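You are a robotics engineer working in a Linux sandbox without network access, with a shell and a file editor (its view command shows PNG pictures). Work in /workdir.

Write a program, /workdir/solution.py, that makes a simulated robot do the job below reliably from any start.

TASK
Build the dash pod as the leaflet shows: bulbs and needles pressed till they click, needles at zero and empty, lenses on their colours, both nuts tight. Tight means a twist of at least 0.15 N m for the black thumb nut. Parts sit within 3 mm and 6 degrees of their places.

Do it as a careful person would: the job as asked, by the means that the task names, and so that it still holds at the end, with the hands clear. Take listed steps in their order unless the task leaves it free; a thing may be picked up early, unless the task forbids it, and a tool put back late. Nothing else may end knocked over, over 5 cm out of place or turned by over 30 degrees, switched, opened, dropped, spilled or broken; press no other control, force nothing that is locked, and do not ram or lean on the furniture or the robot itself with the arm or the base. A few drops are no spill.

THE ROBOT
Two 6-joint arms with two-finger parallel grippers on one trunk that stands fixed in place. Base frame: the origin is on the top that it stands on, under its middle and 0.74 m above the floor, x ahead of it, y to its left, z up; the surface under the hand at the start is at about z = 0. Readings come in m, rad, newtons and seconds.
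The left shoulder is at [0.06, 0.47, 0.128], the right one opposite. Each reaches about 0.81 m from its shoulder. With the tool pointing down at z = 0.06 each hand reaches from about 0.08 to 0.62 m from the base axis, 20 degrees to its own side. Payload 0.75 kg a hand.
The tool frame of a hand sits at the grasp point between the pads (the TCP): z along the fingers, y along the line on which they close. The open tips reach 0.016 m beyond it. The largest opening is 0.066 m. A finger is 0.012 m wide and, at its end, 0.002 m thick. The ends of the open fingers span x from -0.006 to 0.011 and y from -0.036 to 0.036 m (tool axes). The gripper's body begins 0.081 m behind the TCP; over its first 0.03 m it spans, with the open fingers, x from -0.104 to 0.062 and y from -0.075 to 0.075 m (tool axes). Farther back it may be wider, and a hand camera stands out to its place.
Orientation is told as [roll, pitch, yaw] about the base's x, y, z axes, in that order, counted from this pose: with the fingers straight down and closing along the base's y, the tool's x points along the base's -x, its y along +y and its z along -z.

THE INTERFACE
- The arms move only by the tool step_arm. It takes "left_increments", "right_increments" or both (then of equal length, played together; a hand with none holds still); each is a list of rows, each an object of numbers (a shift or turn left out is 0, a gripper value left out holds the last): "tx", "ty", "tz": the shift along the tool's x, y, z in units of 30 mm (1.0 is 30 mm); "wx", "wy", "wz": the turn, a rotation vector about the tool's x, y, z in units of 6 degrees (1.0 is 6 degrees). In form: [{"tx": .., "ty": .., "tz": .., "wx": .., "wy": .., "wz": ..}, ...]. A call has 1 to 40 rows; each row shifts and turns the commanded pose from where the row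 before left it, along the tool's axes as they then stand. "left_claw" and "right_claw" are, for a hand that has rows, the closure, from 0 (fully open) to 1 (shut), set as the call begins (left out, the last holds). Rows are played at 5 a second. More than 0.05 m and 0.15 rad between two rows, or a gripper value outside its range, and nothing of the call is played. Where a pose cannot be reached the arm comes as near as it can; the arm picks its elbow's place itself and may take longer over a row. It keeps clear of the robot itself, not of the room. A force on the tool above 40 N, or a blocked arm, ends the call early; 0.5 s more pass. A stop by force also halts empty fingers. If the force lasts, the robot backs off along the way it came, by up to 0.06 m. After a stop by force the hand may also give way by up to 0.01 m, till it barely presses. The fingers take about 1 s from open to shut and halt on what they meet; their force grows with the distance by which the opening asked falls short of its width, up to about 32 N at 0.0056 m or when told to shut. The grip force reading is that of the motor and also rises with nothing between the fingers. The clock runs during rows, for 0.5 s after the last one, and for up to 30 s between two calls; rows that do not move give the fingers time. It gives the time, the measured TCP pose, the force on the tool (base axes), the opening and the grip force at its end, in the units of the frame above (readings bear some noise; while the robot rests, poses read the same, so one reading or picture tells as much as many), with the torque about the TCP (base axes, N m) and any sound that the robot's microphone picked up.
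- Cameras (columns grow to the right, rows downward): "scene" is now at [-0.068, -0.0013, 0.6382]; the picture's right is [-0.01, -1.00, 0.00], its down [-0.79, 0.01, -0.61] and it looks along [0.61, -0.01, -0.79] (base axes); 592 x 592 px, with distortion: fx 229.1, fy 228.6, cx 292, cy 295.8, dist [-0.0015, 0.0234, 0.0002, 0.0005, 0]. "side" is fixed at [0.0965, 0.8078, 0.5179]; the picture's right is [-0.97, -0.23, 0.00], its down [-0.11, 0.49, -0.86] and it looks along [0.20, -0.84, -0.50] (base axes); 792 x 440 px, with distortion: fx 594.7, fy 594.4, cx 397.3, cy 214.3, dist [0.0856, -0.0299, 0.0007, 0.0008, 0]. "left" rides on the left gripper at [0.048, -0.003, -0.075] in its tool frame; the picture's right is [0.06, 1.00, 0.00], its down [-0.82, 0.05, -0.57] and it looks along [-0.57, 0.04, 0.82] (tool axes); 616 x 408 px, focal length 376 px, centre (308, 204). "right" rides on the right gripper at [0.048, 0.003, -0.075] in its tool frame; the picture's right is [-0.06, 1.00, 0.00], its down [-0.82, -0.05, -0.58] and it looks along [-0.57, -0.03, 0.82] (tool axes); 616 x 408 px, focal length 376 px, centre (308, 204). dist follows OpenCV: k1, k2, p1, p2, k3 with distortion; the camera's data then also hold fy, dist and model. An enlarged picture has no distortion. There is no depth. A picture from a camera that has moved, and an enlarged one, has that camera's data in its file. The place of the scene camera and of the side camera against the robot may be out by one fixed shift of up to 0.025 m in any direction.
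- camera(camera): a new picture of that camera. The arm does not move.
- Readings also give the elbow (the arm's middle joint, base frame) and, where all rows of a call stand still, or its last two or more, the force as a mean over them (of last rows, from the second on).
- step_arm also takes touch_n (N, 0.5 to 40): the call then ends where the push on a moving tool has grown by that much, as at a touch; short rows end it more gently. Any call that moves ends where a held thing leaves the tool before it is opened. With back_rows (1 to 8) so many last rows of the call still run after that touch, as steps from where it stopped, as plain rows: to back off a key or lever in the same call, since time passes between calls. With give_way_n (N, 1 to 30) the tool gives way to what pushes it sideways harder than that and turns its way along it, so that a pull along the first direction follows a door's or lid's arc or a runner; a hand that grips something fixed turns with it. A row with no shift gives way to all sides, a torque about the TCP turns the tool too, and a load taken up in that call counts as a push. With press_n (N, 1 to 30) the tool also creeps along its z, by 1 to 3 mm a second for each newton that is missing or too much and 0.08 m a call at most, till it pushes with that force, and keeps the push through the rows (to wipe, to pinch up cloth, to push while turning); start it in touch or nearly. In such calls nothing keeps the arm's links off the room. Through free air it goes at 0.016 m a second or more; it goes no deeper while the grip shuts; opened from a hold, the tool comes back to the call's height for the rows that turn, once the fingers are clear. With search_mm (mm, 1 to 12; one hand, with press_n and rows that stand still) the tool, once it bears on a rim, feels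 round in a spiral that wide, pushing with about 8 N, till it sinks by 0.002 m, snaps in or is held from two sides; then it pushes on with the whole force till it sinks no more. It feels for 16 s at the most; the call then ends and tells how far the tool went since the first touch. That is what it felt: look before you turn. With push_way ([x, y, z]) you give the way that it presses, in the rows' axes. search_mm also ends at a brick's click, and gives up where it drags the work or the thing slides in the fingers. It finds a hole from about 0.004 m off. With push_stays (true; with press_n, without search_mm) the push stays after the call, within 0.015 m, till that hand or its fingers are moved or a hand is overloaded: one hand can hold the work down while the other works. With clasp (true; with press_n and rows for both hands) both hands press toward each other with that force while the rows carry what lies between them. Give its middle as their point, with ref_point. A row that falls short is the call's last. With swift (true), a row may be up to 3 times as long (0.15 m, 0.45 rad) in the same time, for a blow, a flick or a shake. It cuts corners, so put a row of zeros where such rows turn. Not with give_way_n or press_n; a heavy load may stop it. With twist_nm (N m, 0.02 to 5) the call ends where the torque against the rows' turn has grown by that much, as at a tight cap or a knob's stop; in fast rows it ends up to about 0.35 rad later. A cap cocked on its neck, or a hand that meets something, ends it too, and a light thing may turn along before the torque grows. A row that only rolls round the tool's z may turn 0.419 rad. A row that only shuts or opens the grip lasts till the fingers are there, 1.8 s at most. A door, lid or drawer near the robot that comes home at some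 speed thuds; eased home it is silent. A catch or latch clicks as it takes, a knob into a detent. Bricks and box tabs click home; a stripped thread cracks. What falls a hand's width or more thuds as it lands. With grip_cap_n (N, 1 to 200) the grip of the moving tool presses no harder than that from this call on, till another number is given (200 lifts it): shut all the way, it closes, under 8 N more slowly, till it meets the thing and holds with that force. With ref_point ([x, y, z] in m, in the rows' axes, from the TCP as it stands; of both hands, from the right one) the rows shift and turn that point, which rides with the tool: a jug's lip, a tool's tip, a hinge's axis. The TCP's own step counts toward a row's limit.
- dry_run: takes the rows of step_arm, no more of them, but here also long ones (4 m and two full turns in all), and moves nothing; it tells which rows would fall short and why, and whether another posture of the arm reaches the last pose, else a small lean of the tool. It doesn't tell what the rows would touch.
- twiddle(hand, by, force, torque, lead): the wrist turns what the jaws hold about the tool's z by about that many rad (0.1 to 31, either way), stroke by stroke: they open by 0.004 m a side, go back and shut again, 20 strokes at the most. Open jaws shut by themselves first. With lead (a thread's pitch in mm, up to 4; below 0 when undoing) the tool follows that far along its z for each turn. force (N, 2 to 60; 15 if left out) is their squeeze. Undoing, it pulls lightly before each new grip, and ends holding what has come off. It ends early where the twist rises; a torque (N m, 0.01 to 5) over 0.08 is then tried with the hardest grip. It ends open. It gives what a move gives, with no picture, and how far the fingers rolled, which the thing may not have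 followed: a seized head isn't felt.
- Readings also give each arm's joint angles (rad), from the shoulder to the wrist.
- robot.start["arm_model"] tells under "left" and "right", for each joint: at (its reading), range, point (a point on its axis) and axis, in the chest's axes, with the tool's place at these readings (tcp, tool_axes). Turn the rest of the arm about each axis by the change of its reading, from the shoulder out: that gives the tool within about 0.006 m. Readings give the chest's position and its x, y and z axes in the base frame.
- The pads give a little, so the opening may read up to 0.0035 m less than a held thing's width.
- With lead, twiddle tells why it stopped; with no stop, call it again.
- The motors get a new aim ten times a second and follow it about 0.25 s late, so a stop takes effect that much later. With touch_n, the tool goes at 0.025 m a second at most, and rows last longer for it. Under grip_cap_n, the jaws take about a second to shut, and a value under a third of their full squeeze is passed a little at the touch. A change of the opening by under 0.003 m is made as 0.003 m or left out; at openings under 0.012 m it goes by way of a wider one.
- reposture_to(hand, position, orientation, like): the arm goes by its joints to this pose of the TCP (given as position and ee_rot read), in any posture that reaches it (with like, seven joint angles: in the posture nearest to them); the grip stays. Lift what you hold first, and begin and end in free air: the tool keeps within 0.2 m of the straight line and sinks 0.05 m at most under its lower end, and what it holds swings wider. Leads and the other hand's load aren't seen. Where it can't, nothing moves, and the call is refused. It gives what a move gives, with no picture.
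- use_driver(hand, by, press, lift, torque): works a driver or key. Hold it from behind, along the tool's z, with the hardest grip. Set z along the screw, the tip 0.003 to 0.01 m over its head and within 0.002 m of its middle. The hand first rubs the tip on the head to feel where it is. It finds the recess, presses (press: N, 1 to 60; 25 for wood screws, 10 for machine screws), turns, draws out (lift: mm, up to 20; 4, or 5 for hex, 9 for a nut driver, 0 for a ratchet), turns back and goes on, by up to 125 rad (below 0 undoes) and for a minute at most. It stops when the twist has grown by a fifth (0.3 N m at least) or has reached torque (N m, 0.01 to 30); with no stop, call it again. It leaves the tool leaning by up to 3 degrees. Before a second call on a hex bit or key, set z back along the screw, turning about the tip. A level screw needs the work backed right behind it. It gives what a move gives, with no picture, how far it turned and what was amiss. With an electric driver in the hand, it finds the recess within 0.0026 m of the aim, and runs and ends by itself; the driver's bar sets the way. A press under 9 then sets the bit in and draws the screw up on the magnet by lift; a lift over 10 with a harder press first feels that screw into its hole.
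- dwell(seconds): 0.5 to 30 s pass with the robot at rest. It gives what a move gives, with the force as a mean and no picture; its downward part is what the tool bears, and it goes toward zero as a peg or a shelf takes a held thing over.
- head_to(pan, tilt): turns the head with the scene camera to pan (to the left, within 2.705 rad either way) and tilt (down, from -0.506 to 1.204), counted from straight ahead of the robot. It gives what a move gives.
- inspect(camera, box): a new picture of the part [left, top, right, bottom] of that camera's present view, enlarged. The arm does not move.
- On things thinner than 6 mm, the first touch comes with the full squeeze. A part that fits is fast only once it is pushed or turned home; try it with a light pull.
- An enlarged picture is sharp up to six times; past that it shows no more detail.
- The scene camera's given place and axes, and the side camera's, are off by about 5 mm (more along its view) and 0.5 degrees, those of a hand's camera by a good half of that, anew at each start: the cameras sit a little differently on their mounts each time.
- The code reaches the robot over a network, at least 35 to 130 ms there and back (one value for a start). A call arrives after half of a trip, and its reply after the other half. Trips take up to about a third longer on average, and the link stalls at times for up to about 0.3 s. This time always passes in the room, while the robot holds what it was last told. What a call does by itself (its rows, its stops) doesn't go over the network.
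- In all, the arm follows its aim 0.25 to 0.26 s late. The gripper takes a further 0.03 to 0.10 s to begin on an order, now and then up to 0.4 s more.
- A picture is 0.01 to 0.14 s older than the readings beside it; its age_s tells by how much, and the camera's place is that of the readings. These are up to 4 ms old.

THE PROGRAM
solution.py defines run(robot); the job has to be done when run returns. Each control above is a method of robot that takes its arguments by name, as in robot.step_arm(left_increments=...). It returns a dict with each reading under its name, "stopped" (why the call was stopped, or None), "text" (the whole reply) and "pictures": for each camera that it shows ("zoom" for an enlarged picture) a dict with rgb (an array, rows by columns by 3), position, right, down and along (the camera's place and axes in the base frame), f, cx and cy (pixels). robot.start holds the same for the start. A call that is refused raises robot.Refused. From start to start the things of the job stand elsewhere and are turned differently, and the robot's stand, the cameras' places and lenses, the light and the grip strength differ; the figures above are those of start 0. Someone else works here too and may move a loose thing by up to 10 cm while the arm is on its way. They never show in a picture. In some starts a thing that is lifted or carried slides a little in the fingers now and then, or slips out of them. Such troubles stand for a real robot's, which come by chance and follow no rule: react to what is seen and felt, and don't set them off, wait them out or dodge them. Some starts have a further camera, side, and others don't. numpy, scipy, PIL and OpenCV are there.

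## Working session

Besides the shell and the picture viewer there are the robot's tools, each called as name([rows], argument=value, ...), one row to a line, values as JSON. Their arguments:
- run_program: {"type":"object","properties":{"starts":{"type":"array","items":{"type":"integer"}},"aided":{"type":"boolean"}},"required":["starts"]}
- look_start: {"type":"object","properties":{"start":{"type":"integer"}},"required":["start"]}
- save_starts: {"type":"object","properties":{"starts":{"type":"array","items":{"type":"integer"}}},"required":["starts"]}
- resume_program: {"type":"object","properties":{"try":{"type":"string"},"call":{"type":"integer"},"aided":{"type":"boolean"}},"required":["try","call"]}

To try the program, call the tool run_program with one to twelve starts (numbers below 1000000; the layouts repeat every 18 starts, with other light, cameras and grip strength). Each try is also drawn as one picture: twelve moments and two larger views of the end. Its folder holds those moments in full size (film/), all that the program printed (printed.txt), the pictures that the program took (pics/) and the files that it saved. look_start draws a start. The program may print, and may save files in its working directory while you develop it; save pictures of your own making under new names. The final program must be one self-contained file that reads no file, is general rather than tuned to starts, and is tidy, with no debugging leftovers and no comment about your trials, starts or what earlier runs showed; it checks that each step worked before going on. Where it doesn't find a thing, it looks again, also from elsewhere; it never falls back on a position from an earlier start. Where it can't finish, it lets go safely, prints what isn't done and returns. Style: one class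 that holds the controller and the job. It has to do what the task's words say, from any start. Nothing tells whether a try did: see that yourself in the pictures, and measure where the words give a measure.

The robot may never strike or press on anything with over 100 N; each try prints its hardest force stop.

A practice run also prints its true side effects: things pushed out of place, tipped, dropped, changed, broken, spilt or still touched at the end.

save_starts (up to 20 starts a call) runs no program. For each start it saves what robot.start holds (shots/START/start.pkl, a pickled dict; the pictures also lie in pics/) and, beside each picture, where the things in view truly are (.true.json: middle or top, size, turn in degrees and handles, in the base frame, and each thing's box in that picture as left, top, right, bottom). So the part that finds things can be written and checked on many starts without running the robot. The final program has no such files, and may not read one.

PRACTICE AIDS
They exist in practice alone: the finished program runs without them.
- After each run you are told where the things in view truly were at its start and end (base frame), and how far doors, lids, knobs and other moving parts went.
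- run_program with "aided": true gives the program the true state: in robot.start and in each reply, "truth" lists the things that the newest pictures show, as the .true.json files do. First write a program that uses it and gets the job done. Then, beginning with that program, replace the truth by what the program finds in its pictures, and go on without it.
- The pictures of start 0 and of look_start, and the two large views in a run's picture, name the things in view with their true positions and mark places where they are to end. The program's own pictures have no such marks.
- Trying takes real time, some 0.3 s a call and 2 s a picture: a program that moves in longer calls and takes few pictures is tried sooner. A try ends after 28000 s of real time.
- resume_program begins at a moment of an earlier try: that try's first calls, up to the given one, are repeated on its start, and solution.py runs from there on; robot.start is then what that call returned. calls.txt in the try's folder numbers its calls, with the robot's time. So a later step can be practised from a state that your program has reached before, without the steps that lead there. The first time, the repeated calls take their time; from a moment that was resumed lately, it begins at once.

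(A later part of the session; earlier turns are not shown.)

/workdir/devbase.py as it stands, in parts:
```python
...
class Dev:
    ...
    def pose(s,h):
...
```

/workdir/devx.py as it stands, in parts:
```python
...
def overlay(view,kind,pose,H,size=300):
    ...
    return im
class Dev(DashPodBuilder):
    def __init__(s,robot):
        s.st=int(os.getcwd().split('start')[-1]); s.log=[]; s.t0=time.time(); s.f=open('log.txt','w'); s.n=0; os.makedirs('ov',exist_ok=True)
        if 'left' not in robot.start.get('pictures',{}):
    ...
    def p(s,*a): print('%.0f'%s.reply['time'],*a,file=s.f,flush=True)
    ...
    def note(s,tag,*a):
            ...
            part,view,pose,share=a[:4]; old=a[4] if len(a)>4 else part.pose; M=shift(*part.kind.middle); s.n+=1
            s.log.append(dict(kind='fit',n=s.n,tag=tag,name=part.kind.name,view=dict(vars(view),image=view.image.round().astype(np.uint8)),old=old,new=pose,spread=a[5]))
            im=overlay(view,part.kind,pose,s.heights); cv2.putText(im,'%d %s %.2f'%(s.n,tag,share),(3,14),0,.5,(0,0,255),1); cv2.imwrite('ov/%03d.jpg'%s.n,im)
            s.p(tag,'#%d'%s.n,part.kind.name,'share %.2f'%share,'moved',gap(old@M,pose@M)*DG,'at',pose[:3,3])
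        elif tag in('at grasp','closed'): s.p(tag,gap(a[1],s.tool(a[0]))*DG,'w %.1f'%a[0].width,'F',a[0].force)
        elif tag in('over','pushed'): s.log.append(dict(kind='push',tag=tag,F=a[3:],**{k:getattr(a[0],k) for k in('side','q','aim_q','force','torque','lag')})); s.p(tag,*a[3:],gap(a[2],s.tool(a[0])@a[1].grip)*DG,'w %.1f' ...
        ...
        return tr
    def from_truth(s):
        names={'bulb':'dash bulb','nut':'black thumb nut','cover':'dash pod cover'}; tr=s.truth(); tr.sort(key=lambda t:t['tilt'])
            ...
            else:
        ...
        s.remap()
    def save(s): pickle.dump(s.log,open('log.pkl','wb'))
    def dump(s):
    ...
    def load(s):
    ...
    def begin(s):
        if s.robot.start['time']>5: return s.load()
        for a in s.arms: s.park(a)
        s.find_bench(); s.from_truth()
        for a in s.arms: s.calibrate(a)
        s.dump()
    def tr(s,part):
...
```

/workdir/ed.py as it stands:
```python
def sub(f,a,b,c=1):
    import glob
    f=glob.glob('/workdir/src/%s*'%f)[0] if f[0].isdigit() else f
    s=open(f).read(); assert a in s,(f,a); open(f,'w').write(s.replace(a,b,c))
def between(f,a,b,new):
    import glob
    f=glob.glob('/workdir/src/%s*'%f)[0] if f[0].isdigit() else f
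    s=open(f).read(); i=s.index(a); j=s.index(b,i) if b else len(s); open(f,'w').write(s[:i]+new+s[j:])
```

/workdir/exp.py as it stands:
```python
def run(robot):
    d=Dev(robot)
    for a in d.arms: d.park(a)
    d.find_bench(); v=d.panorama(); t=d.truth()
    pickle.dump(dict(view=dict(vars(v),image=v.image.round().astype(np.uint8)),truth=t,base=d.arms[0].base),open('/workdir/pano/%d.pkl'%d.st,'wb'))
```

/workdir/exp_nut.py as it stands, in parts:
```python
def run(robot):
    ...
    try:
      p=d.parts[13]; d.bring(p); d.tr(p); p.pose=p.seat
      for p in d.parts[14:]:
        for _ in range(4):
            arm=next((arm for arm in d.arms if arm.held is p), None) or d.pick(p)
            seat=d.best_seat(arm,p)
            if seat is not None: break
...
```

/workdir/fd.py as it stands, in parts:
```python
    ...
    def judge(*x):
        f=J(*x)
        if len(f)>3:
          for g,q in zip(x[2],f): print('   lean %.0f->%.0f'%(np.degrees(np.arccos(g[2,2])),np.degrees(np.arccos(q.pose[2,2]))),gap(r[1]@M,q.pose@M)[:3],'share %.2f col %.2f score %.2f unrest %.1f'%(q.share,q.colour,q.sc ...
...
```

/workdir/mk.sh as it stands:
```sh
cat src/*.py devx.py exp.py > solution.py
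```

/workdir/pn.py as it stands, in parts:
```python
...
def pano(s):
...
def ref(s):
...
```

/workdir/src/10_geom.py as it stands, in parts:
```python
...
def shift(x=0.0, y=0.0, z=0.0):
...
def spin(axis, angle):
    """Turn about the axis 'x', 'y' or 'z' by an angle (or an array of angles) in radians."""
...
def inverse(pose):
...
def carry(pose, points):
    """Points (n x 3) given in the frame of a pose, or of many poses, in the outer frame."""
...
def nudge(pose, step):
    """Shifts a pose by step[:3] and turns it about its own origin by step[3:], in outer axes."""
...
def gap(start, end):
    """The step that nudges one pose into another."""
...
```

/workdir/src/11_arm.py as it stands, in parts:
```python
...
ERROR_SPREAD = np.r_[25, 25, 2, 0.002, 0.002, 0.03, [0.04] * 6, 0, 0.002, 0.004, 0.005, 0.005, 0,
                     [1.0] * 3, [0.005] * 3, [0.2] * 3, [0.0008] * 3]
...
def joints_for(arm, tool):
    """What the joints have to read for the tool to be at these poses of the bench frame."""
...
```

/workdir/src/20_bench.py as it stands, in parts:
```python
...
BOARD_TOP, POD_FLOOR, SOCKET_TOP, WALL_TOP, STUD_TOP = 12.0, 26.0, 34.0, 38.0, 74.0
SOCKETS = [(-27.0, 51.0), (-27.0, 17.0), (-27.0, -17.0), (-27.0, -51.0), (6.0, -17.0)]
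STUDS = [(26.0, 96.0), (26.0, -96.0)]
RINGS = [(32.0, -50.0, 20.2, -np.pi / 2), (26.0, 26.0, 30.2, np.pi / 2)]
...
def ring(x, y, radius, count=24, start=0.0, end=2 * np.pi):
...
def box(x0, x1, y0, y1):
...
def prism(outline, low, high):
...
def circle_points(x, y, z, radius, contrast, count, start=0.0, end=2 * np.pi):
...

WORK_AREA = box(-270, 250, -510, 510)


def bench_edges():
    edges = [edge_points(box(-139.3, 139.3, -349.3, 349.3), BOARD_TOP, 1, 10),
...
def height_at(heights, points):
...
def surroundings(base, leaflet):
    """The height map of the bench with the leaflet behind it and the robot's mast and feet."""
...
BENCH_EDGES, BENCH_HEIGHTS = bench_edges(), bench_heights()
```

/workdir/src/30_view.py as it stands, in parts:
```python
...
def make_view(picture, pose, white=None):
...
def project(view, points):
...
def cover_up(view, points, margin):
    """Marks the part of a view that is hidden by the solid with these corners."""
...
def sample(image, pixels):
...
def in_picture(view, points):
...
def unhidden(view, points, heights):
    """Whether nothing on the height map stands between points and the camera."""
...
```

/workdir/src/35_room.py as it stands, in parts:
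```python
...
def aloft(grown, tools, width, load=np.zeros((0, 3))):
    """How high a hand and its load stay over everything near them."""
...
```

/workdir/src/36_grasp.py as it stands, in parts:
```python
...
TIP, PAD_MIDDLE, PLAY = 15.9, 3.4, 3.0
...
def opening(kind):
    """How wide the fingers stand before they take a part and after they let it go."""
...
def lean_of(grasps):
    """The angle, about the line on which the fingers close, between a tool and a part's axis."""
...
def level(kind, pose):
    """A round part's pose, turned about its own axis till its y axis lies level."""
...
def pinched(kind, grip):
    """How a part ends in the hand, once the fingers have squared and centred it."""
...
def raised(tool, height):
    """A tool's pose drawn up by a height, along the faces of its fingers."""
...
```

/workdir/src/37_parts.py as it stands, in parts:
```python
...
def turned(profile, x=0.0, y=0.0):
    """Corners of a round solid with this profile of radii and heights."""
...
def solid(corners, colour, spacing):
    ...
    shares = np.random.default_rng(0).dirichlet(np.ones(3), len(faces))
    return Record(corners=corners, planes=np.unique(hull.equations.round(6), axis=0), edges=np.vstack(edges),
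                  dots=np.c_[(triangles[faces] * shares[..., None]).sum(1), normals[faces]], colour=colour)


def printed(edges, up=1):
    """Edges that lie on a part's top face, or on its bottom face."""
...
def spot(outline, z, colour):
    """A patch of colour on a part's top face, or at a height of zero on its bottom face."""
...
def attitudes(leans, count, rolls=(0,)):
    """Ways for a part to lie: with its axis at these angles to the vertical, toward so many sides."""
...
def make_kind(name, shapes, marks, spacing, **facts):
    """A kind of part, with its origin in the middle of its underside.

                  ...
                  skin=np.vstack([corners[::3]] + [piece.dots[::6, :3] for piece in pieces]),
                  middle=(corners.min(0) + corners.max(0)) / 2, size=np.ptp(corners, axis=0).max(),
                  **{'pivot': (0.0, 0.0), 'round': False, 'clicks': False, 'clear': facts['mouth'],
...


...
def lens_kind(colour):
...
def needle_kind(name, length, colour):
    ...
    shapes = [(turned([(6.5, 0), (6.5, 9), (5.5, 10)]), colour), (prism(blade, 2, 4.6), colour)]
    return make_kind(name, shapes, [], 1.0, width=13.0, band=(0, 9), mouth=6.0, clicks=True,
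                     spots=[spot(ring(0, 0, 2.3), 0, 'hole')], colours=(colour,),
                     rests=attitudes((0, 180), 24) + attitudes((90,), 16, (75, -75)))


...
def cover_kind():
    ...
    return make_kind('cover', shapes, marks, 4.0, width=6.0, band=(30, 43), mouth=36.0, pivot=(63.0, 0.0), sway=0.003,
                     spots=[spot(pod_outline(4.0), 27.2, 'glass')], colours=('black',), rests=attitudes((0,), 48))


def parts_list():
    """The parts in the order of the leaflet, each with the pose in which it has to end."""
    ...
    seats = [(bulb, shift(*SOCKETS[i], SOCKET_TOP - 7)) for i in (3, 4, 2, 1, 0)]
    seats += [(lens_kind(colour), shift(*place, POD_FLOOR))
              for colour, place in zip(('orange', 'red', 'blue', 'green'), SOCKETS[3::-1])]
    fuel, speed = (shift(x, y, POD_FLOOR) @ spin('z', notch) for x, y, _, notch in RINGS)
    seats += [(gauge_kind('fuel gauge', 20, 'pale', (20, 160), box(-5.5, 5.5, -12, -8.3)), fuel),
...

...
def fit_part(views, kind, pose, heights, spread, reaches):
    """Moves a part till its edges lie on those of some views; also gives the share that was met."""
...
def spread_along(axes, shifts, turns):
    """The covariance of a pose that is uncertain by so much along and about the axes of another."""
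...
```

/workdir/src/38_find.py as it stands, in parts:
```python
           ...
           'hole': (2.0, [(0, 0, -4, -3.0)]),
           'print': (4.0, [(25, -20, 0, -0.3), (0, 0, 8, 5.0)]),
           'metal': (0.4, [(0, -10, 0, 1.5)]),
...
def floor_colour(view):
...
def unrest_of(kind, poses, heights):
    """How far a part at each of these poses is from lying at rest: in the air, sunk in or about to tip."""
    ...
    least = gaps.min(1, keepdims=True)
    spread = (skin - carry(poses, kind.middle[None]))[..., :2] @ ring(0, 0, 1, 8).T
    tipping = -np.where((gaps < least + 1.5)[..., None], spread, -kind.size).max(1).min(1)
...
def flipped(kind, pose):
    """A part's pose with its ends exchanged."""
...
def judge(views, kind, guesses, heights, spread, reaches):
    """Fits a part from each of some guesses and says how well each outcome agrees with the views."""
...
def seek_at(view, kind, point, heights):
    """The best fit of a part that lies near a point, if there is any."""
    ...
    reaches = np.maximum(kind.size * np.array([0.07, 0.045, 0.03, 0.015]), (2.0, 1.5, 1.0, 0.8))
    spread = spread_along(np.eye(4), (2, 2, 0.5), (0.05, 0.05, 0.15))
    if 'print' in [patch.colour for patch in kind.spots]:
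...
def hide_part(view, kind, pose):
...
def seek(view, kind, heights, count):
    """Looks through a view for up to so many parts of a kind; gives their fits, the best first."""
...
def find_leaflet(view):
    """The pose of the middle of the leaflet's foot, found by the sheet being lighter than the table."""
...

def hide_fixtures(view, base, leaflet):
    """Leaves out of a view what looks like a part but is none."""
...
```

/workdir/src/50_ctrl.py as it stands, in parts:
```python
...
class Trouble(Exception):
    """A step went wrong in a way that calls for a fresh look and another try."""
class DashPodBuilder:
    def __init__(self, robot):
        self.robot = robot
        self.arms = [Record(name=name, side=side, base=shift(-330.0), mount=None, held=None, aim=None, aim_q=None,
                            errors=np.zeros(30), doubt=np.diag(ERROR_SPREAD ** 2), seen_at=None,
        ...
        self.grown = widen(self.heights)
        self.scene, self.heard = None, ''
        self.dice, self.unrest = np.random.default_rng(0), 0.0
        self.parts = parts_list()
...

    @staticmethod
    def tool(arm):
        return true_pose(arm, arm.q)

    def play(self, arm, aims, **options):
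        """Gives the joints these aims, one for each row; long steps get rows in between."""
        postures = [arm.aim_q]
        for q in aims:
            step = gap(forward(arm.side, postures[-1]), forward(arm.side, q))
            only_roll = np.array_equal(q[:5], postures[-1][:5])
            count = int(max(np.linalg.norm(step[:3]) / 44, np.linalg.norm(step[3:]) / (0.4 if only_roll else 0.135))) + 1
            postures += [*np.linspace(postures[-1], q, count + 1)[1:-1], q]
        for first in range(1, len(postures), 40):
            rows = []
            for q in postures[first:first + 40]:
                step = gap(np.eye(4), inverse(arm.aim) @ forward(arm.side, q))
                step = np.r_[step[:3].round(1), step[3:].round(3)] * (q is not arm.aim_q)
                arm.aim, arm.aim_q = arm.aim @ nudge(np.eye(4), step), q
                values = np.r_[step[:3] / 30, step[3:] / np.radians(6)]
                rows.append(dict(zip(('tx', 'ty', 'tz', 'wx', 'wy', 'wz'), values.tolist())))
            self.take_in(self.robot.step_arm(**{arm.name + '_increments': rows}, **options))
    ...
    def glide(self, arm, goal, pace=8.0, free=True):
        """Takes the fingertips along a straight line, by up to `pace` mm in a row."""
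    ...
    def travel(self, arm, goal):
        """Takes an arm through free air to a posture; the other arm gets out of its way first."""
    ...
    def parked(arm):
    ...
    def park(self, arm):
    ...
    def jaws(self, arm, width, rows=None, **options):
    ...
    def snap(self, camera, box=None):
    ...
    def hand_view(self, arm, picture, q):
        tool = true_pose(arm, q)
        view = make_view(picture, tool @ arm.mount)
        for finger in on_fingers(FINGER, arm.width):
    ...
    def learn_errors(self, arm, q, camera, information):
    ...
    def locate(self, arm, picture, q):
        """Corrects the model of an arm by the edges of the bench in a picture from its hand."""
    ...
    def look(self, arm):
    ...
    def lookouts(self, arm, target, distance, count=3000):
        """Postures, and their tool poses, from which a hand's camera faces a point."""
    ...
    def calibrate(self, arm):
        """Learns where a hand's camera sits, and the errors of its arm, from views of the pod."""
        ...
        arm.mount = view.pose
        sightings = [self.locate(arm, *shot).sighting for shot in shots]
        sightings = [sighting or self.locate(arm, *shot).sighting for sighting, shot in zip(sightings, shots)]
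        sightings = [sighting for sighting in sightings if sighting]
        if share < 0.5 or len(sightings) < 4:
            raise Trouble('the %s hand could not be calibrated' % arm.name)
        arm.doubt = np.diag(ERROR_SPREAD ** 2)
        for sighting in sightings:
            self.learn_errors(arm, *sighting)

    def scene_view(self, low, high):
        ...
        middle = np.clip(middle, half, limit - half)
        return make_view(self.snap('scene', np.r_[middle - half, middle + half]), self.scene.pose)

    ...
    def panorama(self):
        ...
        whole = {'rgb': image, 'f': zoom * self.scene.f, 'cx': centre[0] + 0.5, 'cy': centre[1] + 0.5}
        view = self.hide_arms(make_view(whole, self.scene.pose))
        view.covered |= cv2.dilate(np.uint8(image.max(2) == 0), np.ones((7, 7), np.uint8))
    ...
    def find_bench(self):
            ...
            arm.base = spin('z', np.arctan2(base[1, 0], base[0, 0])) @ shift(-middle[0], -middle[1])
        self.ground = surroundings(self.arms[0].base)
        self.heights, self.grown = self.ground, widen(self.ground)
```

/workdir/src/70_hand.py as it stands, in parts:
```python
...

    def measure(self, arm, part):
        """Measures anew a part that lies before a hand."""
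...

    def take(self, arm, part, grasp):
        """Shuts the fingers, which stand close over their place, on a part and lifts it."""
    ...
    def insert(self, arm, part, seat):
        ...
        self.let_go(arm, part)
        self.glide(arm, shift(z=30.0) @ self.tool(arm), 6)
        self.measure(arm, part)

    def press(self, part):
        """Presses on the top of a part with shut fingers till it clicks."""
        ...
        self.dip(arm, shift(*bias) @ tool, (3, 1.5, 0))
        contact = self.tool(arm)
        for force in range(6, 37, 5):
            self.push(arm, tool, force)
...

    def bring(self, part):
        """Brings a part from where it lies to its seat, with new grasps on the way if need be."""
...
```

```bash
cd /workdir && sed -i 's/if len(f)>3:/if 1:/' fd.py && python fd.py 28,long,0 35,long,0 23,cover,0
```

```text
28,long,0 [-164.77 -198.93    4.98] (np.float32(0.77452326), 180)
  -> (np.float32(0.5544316), np.float32(0.91777736))
35,long,0 [-111.8  -157.45   17.03] (np.float32(0.85096836), 0)
  -> (np.float32(0.8156815), np.float32(0.61590207))
23,cover,0 [  97.95 -315.64   31.72] (np.float32(0.51773417), 6)
  -> (np.float32(0.70895374), np.float32(0.6946032))/workdir/fd.py:14: RuntimeWarning: invalid value encountered in divide
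  pc=close_up(v,k,c,100,200); ims.append(np.hstack([overlay(v,k,r[1],H,200),overlay(v,k,f.pose,H,200)]+[np.uint8(np.dstack([127+127*x/COLOURS[cc][0]]*3)) for cc,x in (list(pc.signs.items())*3)[:3]]))
/workdir/fd.py:14: RuntimeWarning: invalid value encountered in cast
  pc=close_up(v,k,c,100,200); ims.append(np.hstack([overlay(v,k,r[1],H,200),overlay(v,k,f.pose,H,200)]+[np.uint8(np.dstack([127+127*x/COLOURS[cc][0]]*3)) for cc,x in (list(pc.signs.items())*3)[:3]]))
```

View /workdir/tmp/a.png

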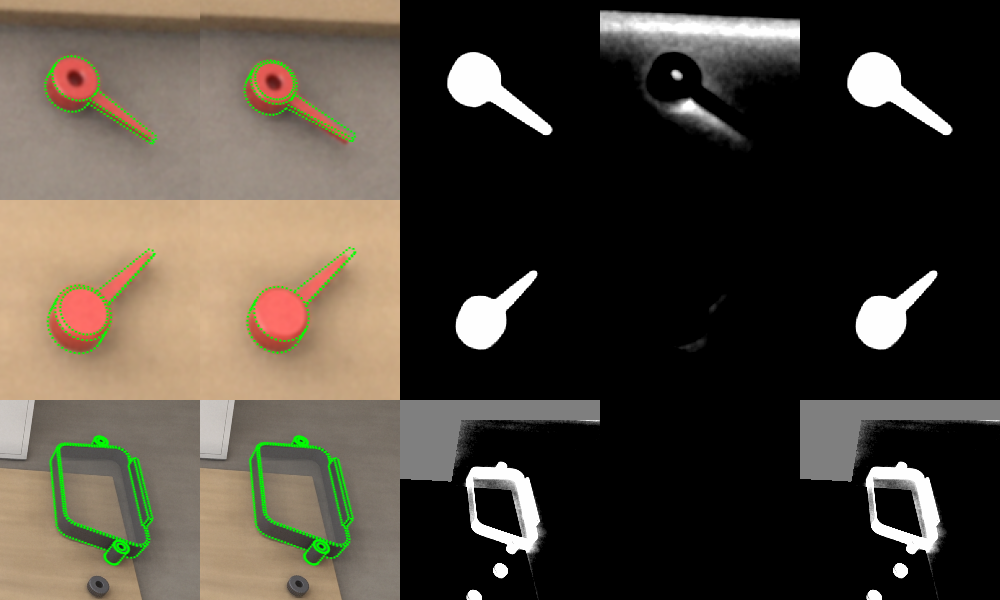

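```bash
cd /workdir && python - <<'E'
from ed import *
sub('38',"           'print':","           'bore': (3.0, [(0, 0, -5, -0.9)]),\n           'print':")
sub('37',"spot(ring(0, 0, 2.3), 0, 'hole')","spot(ring(0, 0, 2.0), 0, 'bore')")
sub('37',"    return make_kind(name, shapes, [], 1.0, width=13.0","    marks = [printed(circle_points(0, 0, 0, 2.3, -1, 14), -1)]\n    return make_kind(name, shapes, marks, 1.0, width=13.0")
sub('37',"edges=np.vstack(edges),\n","edges=np.vstack(edges), volume=hull.volume,\n")
sub('37',"""                  middle=(corners""","""                  mass=np.average([piece.corners.mean(0) for piece in pieces], 0, [piece.volume for piece in pieces]),
                  middle=(corners""")
sub('38',"(skin - carry(poses, kind.middle[None]))","(skin - carry(poses, kind.mass[None]))")
sub('38',"spread_along(np.eye(4), (2, 2, 0.5), (0.05, 0.05, 0.15))","spread_along(np.eye(4), kind.size * np.array([0.08, 0.08, 0.02]), (0.05, 0.05, 0.15))")
E
python ft.py
```

```text
  18 fuel gauge BAD [-0.09 -0.02 -0.27] 11 deg share 0.77 (0.72) colour 0.80 tilt 26 27
18 7.7s [176.  66.] cover 0.4 speedo 0.4 fuel g 0.5 long n 0.7 orange 0.3 red le 0.3 blue l 0.3 green  0.3 bulb 3.1 nut 0.5 short  0.3
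19 6.0s [176.  42.]
21 8.0s [173.  -6.]
23 8.1s [167. -18.]
28 6.1s [164.   0.]
29 6.4s [170.   6.]
  30 cover BAD [ 0.78 -0.47 -1.34] 0 deg share 0.72 (0.50) colour 0.54 tilt 0 1
30 8.2s [173. -18.]
  31 bulb  [-0.02 -0.03 -0.01] 1 deg share 0.73 (0.71) colour 0.30 tilt 0 1
31 7.8s [167.  18.]
  35 long needle BAD [-0.23  0.    0.26] 179 deg share 0.75 (0.85) colour 0.57 tilt 0 178
35 6.0s [179.  48.]
```

```bash
cd /workdir && cat > fd.py <<'E'
import pn
from pn import *
import sys
K={p.kind.name:p.kind for p in parts_list()}
for a in sys.argv[1:]:
    s,n,i=a.split(','); s=int(s); n=next(x for x in K if x.startswith(n)); k=K[n]
    v,tr,b=pano(s); v.white=floor_colour(v); L=find_leaflet(v); H=surroundings(b,L); hide_fixtures(v,b,L); r=[r for r in ref(s) if r[0]==n][int(i)]; M=shift(*k.middle)
    c=(r[1]@M)[:3,3]; print(a,c,r[2:]); J=pn.judge
    def j(*x):
        f=J(*x)
        for g,q in zip(x[2],f): print('   lean %.0f->%.0f'%(np.degrees(np.arccos(g[2,2])),np.degrees(np.arccos(q.pose[2,2]))),gap(r[1]@M,q.pose@M)[:3],'share %.2f col %.2f score %.2f unrest %.1f'%(q.share,q.colour,q.score,unrest_of(k,q.pose[None],cv2.erode(H,np.ones((3,3))))[0]))
        return f
    pn.judge=j; f=seek_at(v,k,c,H); pn.judge=J
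E
python fd.py 35,long,0
```

```text
35,long,0 [-111.8  -157.45   17.03] (np.float32(0.85096836), 0)
   lean 0->1 [0.63 0.35 0.28] share 0.56 col 0.79 score 1.56 unrest 0.1
   lean 0->1 [-1.2  -1.05  0.26] share 0.59 col 0.62 score 1.40 unrest 0.1
   lean 180->179 [-0.27  0.05  0.25] share 0.76 col 0.56 score 1.58 unrest 0.1
   lean 180->179 [-1.1  -0.58  0.26] share 0.49 col 0.43 score 1.13 unrest 0.1
   lean 90->90 [ 0.06  1.55 -0.43] share 0.48 col 0.88 score 1.44 unrest 0.4
   lean 90->91 [-1.87 -0.26 -0.42] share 0.45 col 0.89 score 1.42 unrest 0.3
   lean 179->178 [-0.23 -0.    0.26] share 0.75 col 0.57 score 1.60 unrest 0.2
   lean 1->2 [0.69 0.31 0.27] share 0.59 col 0.78 score 1.59 unrest 0.3
   lean 90->89 [-0.14  1.6   0.27] share 0.50 col 0.88 score 1.46 unrest 0.3
```

```bash
cd /workdir && python - <<'E'
from ed import *
sub('37',"attitudes((0, 180), 24) + attitudes((90,), 16, (75, -75))","attitudes((0, 180), 60) + attitudes((90,), 16, (75, -75))")
sub('37',"rests=attitudes((0,), 48)","rests=attitudes((0,), 60)")
E
python ft.py; cat > t.py <<'E'
from pn import *
L=[e for e in pickle.load(open('runs/020_start7/log.pkl','rb')) if e['kind']=='fit']
print(len(L))
for e in L[::4]:
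    v=Record(**e['view']); v.image=v.image.astype(np.float32)
    p=np.c_[np.random.uniform(-135,135,6000),np.random.uniform(-345,345,6000),np.full(6000,12.)]; p=p[(height_at(BENCH_HEIGHTS,p)==12)&in_picture(v,p)]; p=p[unhidden(v,p+(0,0,1),BENCH_HEIGHTS)]
    f=np.c_[ring(26,26,12),np.full(25,26)]; f=f[in_picture(v,f)]
    print(e['n'],e['tag'],e['name'],'%.0f'%v.pose[2,3],np.median(sample(v.image,project(v,p)),0).round() if len(p) else '',np.median(sample(v.image,project(v,f)),0).round() if len(f) else '')
E
python t.py
```

```text
  18 fuel gauge BAD [-0.09 -0.02 -0.27] 11 deg share 0.77 (0.72) colour 0.80 tilt 26 27
18 8.1s [176.  66.] cover 0.4 speedo 0.4 fuel g 0.5 long n 1.0 orange 0.2 red le 0.2 blue l 0.3 green  0.2 bulb 2.9 nut 0.5 short  0.5
19 6.7s [176.  42.]
21 8.5s [173.  -6.]
23 8.5s [167. -18.]
28 6.7s [164.   0.]
29 6.8s [170.   6.]
  30 cover BAD [ 0.78 -0.47 -1.34] 0 deg share 0.72 (0.50) colour 0.54 tilt 0 1
30 8.3s [173. -18.]
  31 bulb  [-0.02 -0.03 -0.01] 1 deg share 0.73 (0.71) colour 0.30 tilt 0 1
31 8.5s [167.  18.]
35 6.8s [179.  48.]
95
1 refit bulb 161 [208. 170. 132.] 
5 grip bulb 155 [186. 152. 116.] [251. 242. 240.]
9 grip bulb 152 [208. 170. 132.] 
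13 grip bulb 149 [211. 172. 132.] 
17 grip bulb 142 [196. 161. 125.] 
21 refit bulb 147 [213. 174. 134.] 
25 grip bulb 141 [196. 163. 126.] 
29 grip bulb 68 [218. 179. 150.] 
33 grip bulb 79 [174. 146. 118.] [219. 212. 209.]
37 grip orange lens 154 [191. 154. 122.] 
41 refit red lens 142 [205. 164. 128.] 
45 grip red lens 158 [130. 113.  96.] [212. 205. 202.]
49 grip blue lens 146 [215. 176. 140.] 
53 refit green lens 151 [168. 139. 106.] 
57 grip green lens 166 [212. 174. 137.] [220. 213. 211.]
61 grip fuel gauge 153 [228. 186. 144.] 
65 refit speedometer 144 [196. 160. 123.] 
69 grip speedometer 147 [172. 139. 105.] [252. 245. 244.]
73 refit short needle 110 [151. 119.  89.] 
77 grip short needle 156 [217. 175. 136.] 
81 grip short needle 155 [205. 167. 129.] 
85 grip long needle 141 [182. 146. 111.] 
89 refit long needle 182 [170. 136. 103.] [233. 212. 210.]
93 grip cover 197 [202. 169. 138.] [216. 208. 206.]
```

```bash
cd /workdir && cat > t.py <<'E'
from pn import *
K={p.kind.name:p.kind for p in parts_list()}; S={}; ims=[]
for run in ('020','022'):
  for e in pickle.load(open('runs/%s_start7/log.pkl'%run,'rb')):
    if e['kind']!='fit': continue
    v=Record(**e['view']); v.image=v.image.astype(np.float32); v.white=np.array([228,220,217.]); k=K[e['name']]
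    if v.pose[2,3]>400: continue
    t0=time.time()
    f=judge([v],k,[e['old'],flipped(k,e['old']),shift(0,0.5*k.width+2,0)@e['old'],shift(0,2.5*k.size,0)@e['old']],BENCH_HEIGHTS,e['spread'],(3,2,1.2,.8,.5))
    S.setdefault((e['tag'],e['name'].split()[-1]),[]).append([x for q in f for x in (q.share,q.colour)]+[f[0].score-f[1].score,time.time()-t0])
    if f[0].share<.5 or f[0].colour<.3 or f[0].score<f[1].score+.1:
        im=overlay(v,k,f[0].pose,BENCH_HEIGHTS,200); cv2.putText(im,'%d %s %.2f %.2f %.2f'%(e['n'],e['tag'],f[0].share,f[0].colour,f[0].score-f[1].score),(3,14),0,.45,(0,0,255),1); ims.append(im)
for a,x in S.items(): x=np.array(x); print(a,len(x),'true min',x[:,:2].min(0),'med',np.median(x[:,:2],0),'off max',x[:,4:6].max(0),'far',x[:,6:8].max(0),'flipgap min %.2f'%x[:,8].min(),'%.2fs'%x[:,9].mean())
ims=ims[:21]; cv2.imwrite('tmp/a.png',np.vstack([np.hstack((ims+[ims[0]*0]*7)[i:i+7]) for i in range(0,len(ims),7)]))
E
python t.py
```

```text
('refit', 'bulb') 16 true min [ 0.43 -0.08] med [0.8  0.68] off max [0.22 0.11] far [0.51 0.  ] flipgap min 1.57 0.04s
('grip', 'bulb') 18 true min [ 0.63 -0.36] med [0.82 0.68] off max [0.37 0.85] far [0.29 0.21] flipgap min 1.58 0.04s
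('refit', 'lens') 12 true min [0.59 0.78] med [0.74 0.9 ] off max [0.13 0.39] far [0.19 0.  ] flipgap min 0.87 0.03s
('grip', 'lens') 12 true min [0.7  0.75] med [0.82 0.93] off max [0.14 0.28] far [0.2 0. ] flipgap min 0.58 0.03s
('refit', 'gauge') 3 true min [0.68 0.8 ] med [0.76 0.82] off max [0.11 0.33] far [0.02 0.41] flipgap min 0.70 0.06s
('grip', 'gauge') 3 true min [0.72 0.8 ] med [0.78 0.8 ] off max [0.16 0.41] far [ 0.   -0.77] flipgap min 0.70 0.05s
('refit', 'speedometer') 3 true min [0.78 0.78] med [0.79 0.8 ] off max [ 0.14 -0.02] far [0. 0.] flipgap min 1.81 0.05s
('grip', 'speedometer') 4 true min [0.77 0.76] med [0.77 0.77] off max [0.14 0.29] far [0. 0.] flipgap min 1.82 0.05s
('refit', 'needle') 6 true min [0.62 0.45] med [0.75 0.86] off max [ 0.22 -0.28] far [0.4 0. ] flipgap min 0.02 0.04s
('grip', 'needle') 12 true min [ 0.64 -0.24] med [0.74 0.11] off max [ 0.29 -0.23] far [0. 0.] flipgap min -3.28 0.03s
('refit', 'cover') 6 true min [ 0.41 -0.81] med [ 0.63 -0.16] off max [0.74 0.22] far [0.19 0.44] flipgap min 2.54 0.08s
('grip', 'cover') 6 true min [ 0.63 -0.23] med [ 0.74 -0.12] off max [0.82 0.19] far [0.  0.9] flipgap min 2.70 0.07s
('refit', 'nut') 4 true min [0.43 0.69] med [0.52 0.84] off max [ 0.11 -0.01] far [0.01 0.  ] flipgap min 0.18 0.03s
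('grip', 'nut') 16 true min [0.49 0.71] med [0.58 0.93] off max [0.18 0.61] far [0. 0.] flipgap min 0.17 0.03s
```

View /workdir/tmp/a.png

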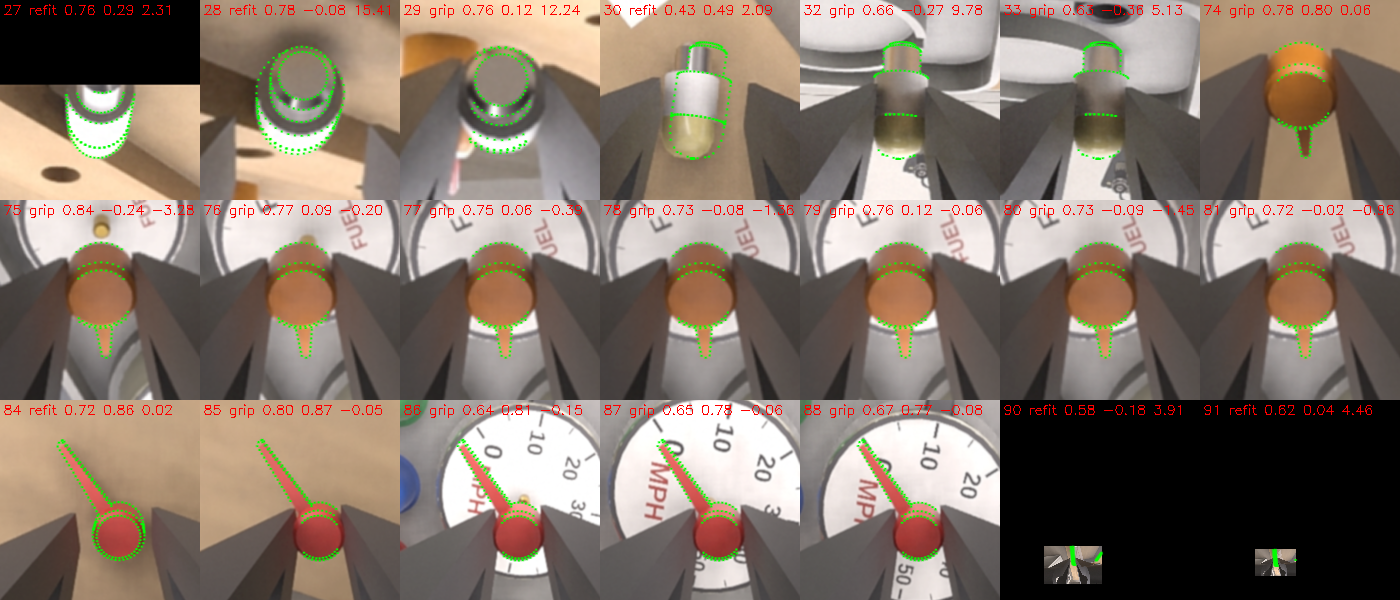

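```bash
cd /workdir
python - <<'E'
from ed import *
sub('50',"mount=None, held=None,","mount=None, white=None, held=None,")
sub('50',"self.scene, self.heard = None, ''","self.scene, self.leaflet, self.heard = None, None, ''")
sub('50',"view = make_view(picture, tool @ arm.mount)","view = make_view(picture, tool @ arm.mount, arm.white)")
sub('50',"""        sightings = [self.locate(arm, *shot).sighting for shot in shots]
        sightings = [sighting or self.locate(arm, *shot).sighting for sighting, shot in zip(sightings, shots)]
        sightings = [sighting for sighting in sightings if sighting]
        if share < 0.5 or len(sightings) < 4:
            raise Trouble('the %s hand could not be calibrated' % arm.name)
        arm.doubt = np.diag(ERROR_SPREAD ** 2)
        for sighting in sightings:
            self.learn_errors(arm, *sighting)
""","""        views = [self.locate(arm, *shot) for shot in shots]
        views = [view if view.sighting else self.locate(arm, *shot) for view, shot in zip(views, shots)]
        views = [view for view in views if view.sighting]
        if share < 0.5 or len(views) < 4:
            raise Trouble('the %s hand could not be calibrated' % arm.name)
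        arm.doubt = np.diag(ERROR_SPREAD ** 2)
        for view in views:
            self.learn_errors(arm, *view.sighting)
        arm.white = np.median([floor_colour(view) for view in views], 0)
""")
sub('50',"return make_view(self.snap('scene', np.r_[middle - half, middle + half]), self.scene.pose)","return make_view(self.snap('scene', np.r_[middle - half, middle + half]), self.scene.pose, self.scene.white)")
sub('50',"make_view(whole, self.scene.pose))","make_view(whole, self.scene.pose, self.scene.white))")
between('50',"        self.ground = surroundings(",None,'''        self.scene.white = floor_colour(view)
        self.leaflet = find_leaflet(self.scene_view((130, -340), (240, 340)))
        self.ground = surroundings(self.arms[0].base, self.leaflet)
        self.remap()

    def lost(self):
        """The parts whose place is not known, the largest first."""
        held = [id(arm.held) for arm in self.arms]
        return sorted((part for part in self.parts if part.pose is None and id(part) not in held), key=lambda part: -part.kind.size)

    def search(self, view, in_pod):
        """Looks for the lost parts in a view, beside the pod or also in it."""
        for kind in {part.kind.name: part.kind for part in self.lost()}.values():
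            rest = Record(**dict(vars(view), covered=view.covered.copy()))
            hide_fixtures(rest, self.arms[0].base, self.leaflet)
            hide_pod(rest, kind, in_pod)
            for part in self.parts:
                if part.pose is not None:
                    hide_part(rest, part.kind, part.pose)
            wanted = [part for part in self.lost() if part.kind is kind]
            for part, fit in zip(wanted, seek(rest, kind, self.heights, len(wanted))):
                part.pose, part.clicked = fit.pose, False
                self.note('found', part, rest, fit)

    def survey(self):
        """Finds out anew where all the loose parts lie."""
        for arm in self.arms:
            self.park(arm)
        for part in self.parts:
            part.pose = part.pose if part.done else None
        self.remap()
        view = self.panorama()
        self.search(view, False)
        self.search(view, True)
        self.remap()

    def hunt(self, part):
        """Looks for a part that the head does not see with the cameras of the hands."""
        for x, y in LOOKOUTS:
            arm = self.arms[y < 0]
            q, tools = self.lookouts(arm, (x, y, BOARD_TOP), 230)
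            free = aloft(self.grown, tools, arm.width) > 60
            if part.pose is None and free.any():
                self.travel(arm, q[free][(tools[free] @ arm.mount)[:, 2, 2].argmin()])
                view = self.look(arm)
                self.search(view, False)
                self.search(view, True)
                self.remap()
        if part.pose is None:
            raise Trouble('the %s is nowhere to be seen' % part.kind.name)

''')
sub('20',"WORK_AREA = box(-270, 250, -510, 510)\n","""WORK_AREA = box(-270, 250, -510, 510)
LOOKOUTS = [(60, 30), (110, 200), (60, 380), (-120, 300), (-160, 100),
            (60, -30), (110, -200), (60, -380), (-120, -300), (-160, -100)]
""")
between('38',"def hide_fixtures","def hide_fixtures",'''def hide_pod(view, kind, open_pod):
    """Leaves the pod out of a view, or only what has the colour of a kind of part in it."""
    solids = [prism(box(-59, 78, -113, 113), BOARD_TOP, WALL_TOP)] * (not open_pod)
    solids += [turned([(4.5, WALL_TOP), (4.5, STUD_TOP)], x, y) for x, y in STUDS]
    solids += [turned([(12.8, POD_FLOOR)], *place) for place, colour in zip(SOCKETS, LENS_COLOURS) if colour in kind.colours]
    solids += [turned([(8, POD_FLOOR), (8, SOCKET_TOP)], *place) for place in SOCKETS if 'black' in kind.colours]
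    for corners in solids:
        cover_up(view, corners, 1)


''')
sub('20',"STUDS = [","LENS_COLOURS = ['green', 'blue', 'red', 'orange']\nSTUDS = [")
sub('37',"""    seats += [(lens_kind(colour), shift(*place, POD_FLOOR))
              for colour, place in zip(('orange', 'red', 'blue', 'green'), SOCKETS[3::-1])]
""","""    seats += [(lens_kind(colour), shift(*place, POD_FLOOR)) for colour, place in zip(LENS_COLOURS, SOCKETS)][::-1]
""")
between('70',"    def measure(","    def take(",'''    def fit_near(self, views, kind, guess, spread):
        """Fits a part from a guess and, if that agrees poorly with the views, from others round it."""
        reaches = (3.5, 2.2, 1.4, 0.9, 0.6, 0.5)
        pose, share = fit_part(views, kind, guess, self.heights, spread, reaches)
        for step in self.dice.multivariate_normal(np.zeros(6), 2.5 * spread, 30):
            if share < 0.62:
                start = nudge(guess @ shift(*kind.middle), step) @ shift(*-kind.middle)
                other = fit_part(views, kind, start, self.heights, spread, reaches)
                pose, share = other if other[1] > share + 0.05 else (pose, share)
        return pose, share

    def views_of(self, arm, kind, pose):
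        """The view from a hand and, for a part that is too large for it, one from the head."""
        return [self.look(arm)] + ([self.overview(pose[:3, 3], 130)] if kind.size > 100 else [])

    def measure(self, arm, part):
        """Measures anew a part that lies before a hand."""
        kind = part.kind
        self.remap(part)
        views = self.views_of(arm, kind, part.pose)
        spread = spread_along(np.eye(4), (3, 3, 1), (kind.sway, kind.sway, 0.15))
        pose, share = self.fit_near(views, kind, part.pose, spread)
        self.note('refit', part, views[-1], pose, share, part.pose, spread)
        if share < 0.4:
            raise Trouble('the %s is not where it was' % kind.name)
        part.pose = pose

    def holds(self, arm):
        return arm.held is not None and arm.held.kind.width - 3.5 < arm.width < arm.held.kind.width + 1

    def check_grip(self, arm, part):
        """Measures how a part sits in the hand."""
        kind = part.kind
        if not self.holds(arm):
            raise Trouble('the %s is not in the hand' % kind.name)
        views, tool = self.views_of(arm, kind, self.tool(arm) @ part.grip), self.tool(arm)
        guess = tool @ pinched(kind, part.grip)
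        axes = tool @ spin('y', -lean_of(inverse(part.grip)))
        spread = spread_along(axes, (1.5, 0.25, 1.5), (0.02, 1.5 * kind.sway, 0.1))
        pose, share = self.fit_near(views, kind, guess, spread)
        self.note('grip', part, views[-1], pose, share, guess, spread)
        if share < 0.35:
            raise Trouble('the %s sits askew in the hand' % kind.name)
        part.grip = inverse(tool) @ pose

    def plan_pick(self, part):
        """The arm and the grasp for a part; of several loose parts that are alike, it becomes the handiest."""
        self.remap(part)
        onward, plans = self.onward_costs(part), []
        for other in self.parts:
            if other.kind is part.kind and other.pose is not None and not other.done:
                self.remap(other)
                other.pose = level(other.kind, other.pose)
                plans.append((*self.best_grasp(other, other.pose, onward), other))
        arm, grasp, cost, other = min(plans, key=lambda plan: plan[2] - 100 * (plan[3] is part and self.moves > 0))
        self.note('grasp', part.kind.name, arm.name, 'lean %.0f cost %.1f' % (np.degrees(lean_of(grasp)), cost))
        part.pose, other.pose = other.pose, part.pose
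        self.remap()
        return (arm, grasp) if np.isfinite(cost) else (None, None)

    def pick(self, part):
        """Takes a part up from where it lies and returns the arm that holds it."""
        for _ in range(3):
            arm, grasp = self.plan_pick(part)
            if arm is None:
                raise Trouble('no grasp was found for the %s' % part.kind.name)
            planned = part.pose
            self.jaws(arm, opening(part.kind))
            self.travel(arm, joints_for(arm, raised(part.pose @ grasp, 34.0)))
            self.measure(arm, part)
            if np.linalg.norm(gap(planned, part.pose) * (1, 1, 1, 20, 20, 20)) < 4:
                break
        self.glide(arm, raised(part.pose @ grasp, 24.0))
        self.glide(arm, raised(part.pose @ grasp, 7.0), 5)
        self.take(arm, part, grasp)
        return arm

''')
sub('70',"        contact = self.tool(arm)\n","")
sub('70',"""        self.glide(arm, shift(z=30.0) @ self.tool(arm), 6)
        self.measure(arm, part)
""","""        self.glide(arm, shift(z=30.0) @ self.tool(arm), 6)
        part.clicked = 'snap' in self.heard
        self.measure(arm, part)
""")
between('70',"    def bring(",None,'''    @staticmethod
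    def seated(part):
        """Whether a part was last measured in its seat."""
        middle = shift(*part.kind.middle)
        miss = gap(part.seat @ middle, part.pose @ middle)
        turn = np.arccos(min(part.pose[2, 2], 1.0)) if part.kind.round else np.linalg.norm(miss[3:])
        return np.linalg.norm(miss[:2]) < 2.0 and abs(miss[2]) < 2.5 and turn < np.radians(5)

    def bring(self, part):
        """Brings a part from where it lies to its seat, with new grasps on the way if need be."""
        for self.moves in range(6):
            arm = next((arm for arm in self.arms if arm.held is part), None) or self.pick(part)
            self.remap()
            seat = self.best_seat(arm, part)
            if seat is not None:
                return self.start_nut(arm, part, seat) if part.kind.name == 'nut' else self.insert(arm, part, seat)
            self.set_down(arm, part)
        raise Trouble('no way was found to bring the %s to its seat' % part.kind.name)

''')
sub('50',"self.dice, self.unrest = np.random.default_rng(0), 0.0","self.dice, self.unrest, self.moves = np.random.default_rng(0), 0.0, 0")
E
cat > src/80_job.py <<'E'
    # ------------------------------------------------------------ the job

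    def mount(self, part):
        """Does what is still to be done for a part to be in its seat and fast."""
        if any(part is other for other in self.lost()):
            self.hunt(part)
        if part.pose is None or not self.seated(part):
            self.bring(part)
        if not self.seated(part):
            raise Trouble('the %s has not come to sit in its seat' % part.kind.name)
        if part.kind.clicks and not part.clicked:
            self.press(part)
            if not part.clicked:
                raise Trouble('the %s has not clicked' % part.kind.name)
        part.done = True

    def withdraw(self, arm):
        """Gets a hand clear of the work; it keeps a part only if it still has a proper hold of it."""
        if self.parked(arm) and arm.held is None:
            return
        if not self.holds(arm) and arm.held is not None:
            kind, arm.held = arm.held.kind, None
            self.jaws(arm, min(66.0, max(arm.width + 2 * PLAY, opening(kind))), rows=4)
        self.glide(arm, raised(self.tool(arm), np.clip(130 - self.tool(arm)[2, 3], 5, 60)), 6, free=False)

    def recover(self, tries):
        """Gets ready for another try: a part that is still held is put down after two failures."""
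        for arm in self.arms:
            self.withdraw(arm)
            if arm.held is not None and tries > 1:
                self.remap()
                self.set_down(arm, arm.held)
        if all(arm.held is None for arm in self.arms):
            self.survey()

    def persist(self, step, limit):
        """Tries a step again and again, with ever more varied grasps; says whether it worked."""
        for tries in range(limit):
            self.unrest = 1.5 * max(tries - 1, 0)
            try:
                if tries and self.leaflet is not None:
                    self.recover(tries)
                step()
                return True
            except (Trouble, self.robot.Refused) as trouble:
                print('Trouble: %s' % trouble)
                self.note('TROUBLE', trouble)
        return False

    def get_ready(self):
        for arm in self.arms:
            self.park(arm)
        if self.leaflet is None:
            self.find_bench()
            self.survey()
        for arm in self.arms:
            if arm.white is None:
                self.calibrate(arm)

    def leave(self):
        """Puts down what is still held and takes both hands away."""
        for arm in self.arms:
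            if arm.held is not None:
                self.remap()
                self.set_down(arm, arm.held)
        for arm in self.arms:
            self.park(arm)

    def build(self):
        if self.persist(self.get_ready, 3):
            for part in self.parts:
                if not self.persist(lambda: self.mount(part), 12):
                    break
        self.persist(self.leave, 3)
        missing = [part.kind.name for part in self.parts if not part.done]
        print('Not done: ' + ', '.join(missing) if missing else 'The dash pod is built.')


E
cat > src/75_nut.py <<'E'
E
python - <<'E'
from ed import *
sub('devx.py',"        elif tag in('at grasp'","""        elif tag=='found':
            part,view,fit=a; s.n+=1; im=overlay(view,part.kind,fit.pose,s.heights); cv2.putText(im,'%d found %.2f %.2f'%(s.n,fit.share,fit.colour),(3,14),0,.5,(0,0,255),1); cv2.imwrite('ov/%03d.jpg'%s.n,im)
            s.p('found #%d'%s.n,part.kind.name,carry(fit.pose,part.kind.middle[None])[0],'lean %.0f share %.2f col %.2f'%(np.degrees(np.arccos(np.clip(fit.pose[2,2],-1,1))),fit.share,fit.colour))
        elif tag in('at grasp'""")
sub('devx.py',"            s.log.append(dict(kind='fit'","            if s.keep or share<.5: s.log.append(dict(kind='fit'")
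sub('devx.py',"class Dev(DashPodBuilder):\n","class Dev(DashPodBuilder):\n    keep=False\n")
between('devx.py',"    def from_truth","    def save",'''    def mount(s,part):
        s.p('=====',part.kind.name); super().mount(part); M=shift(*part.kind.middle); s.p('DONE',part.kind.name,gap(part.seat@M,part.pose@M)*DG,'real %.0f cpu %.0f'%(time.time()-s.t0,time.process_time()))
    def panorama(s):
        v=super().panorama(); cv2.imwrite('ov/pano_%04d.jpg'%s.reply['time'],cv2.resize(v.image[:,:,::-1],None,fx=.6,fy=.6,interpolation=cv2.INTER_AREA)); return v
''')
between('devx.py',"        for a in s.arms: s.park(a)\n        s.find_bench()","        s.dump()","        s.get_ready()\n")
E
cp exp_nut.py exp.py; python - <<'E'
from ed import *
sub('exp.py',"p=d.parts[13]; d.bring(p); d.tr(p); p.pose=p.seat","p=d.parts[13]; d.persist(lambda:d.mount(p),5); d.tr(p); d.dump(); d.moves=1")
sub('exp.py',"            seat=d.best_seat(arm,p)","            d.remap(); seat=d.best_seat(arm,p)")
sub('exp.py',"for p in d.parts[14:]:","for p in d.parts[15:]:")
E
sh mk.sh; python -c "import solution"
```

```text
(no output)
```

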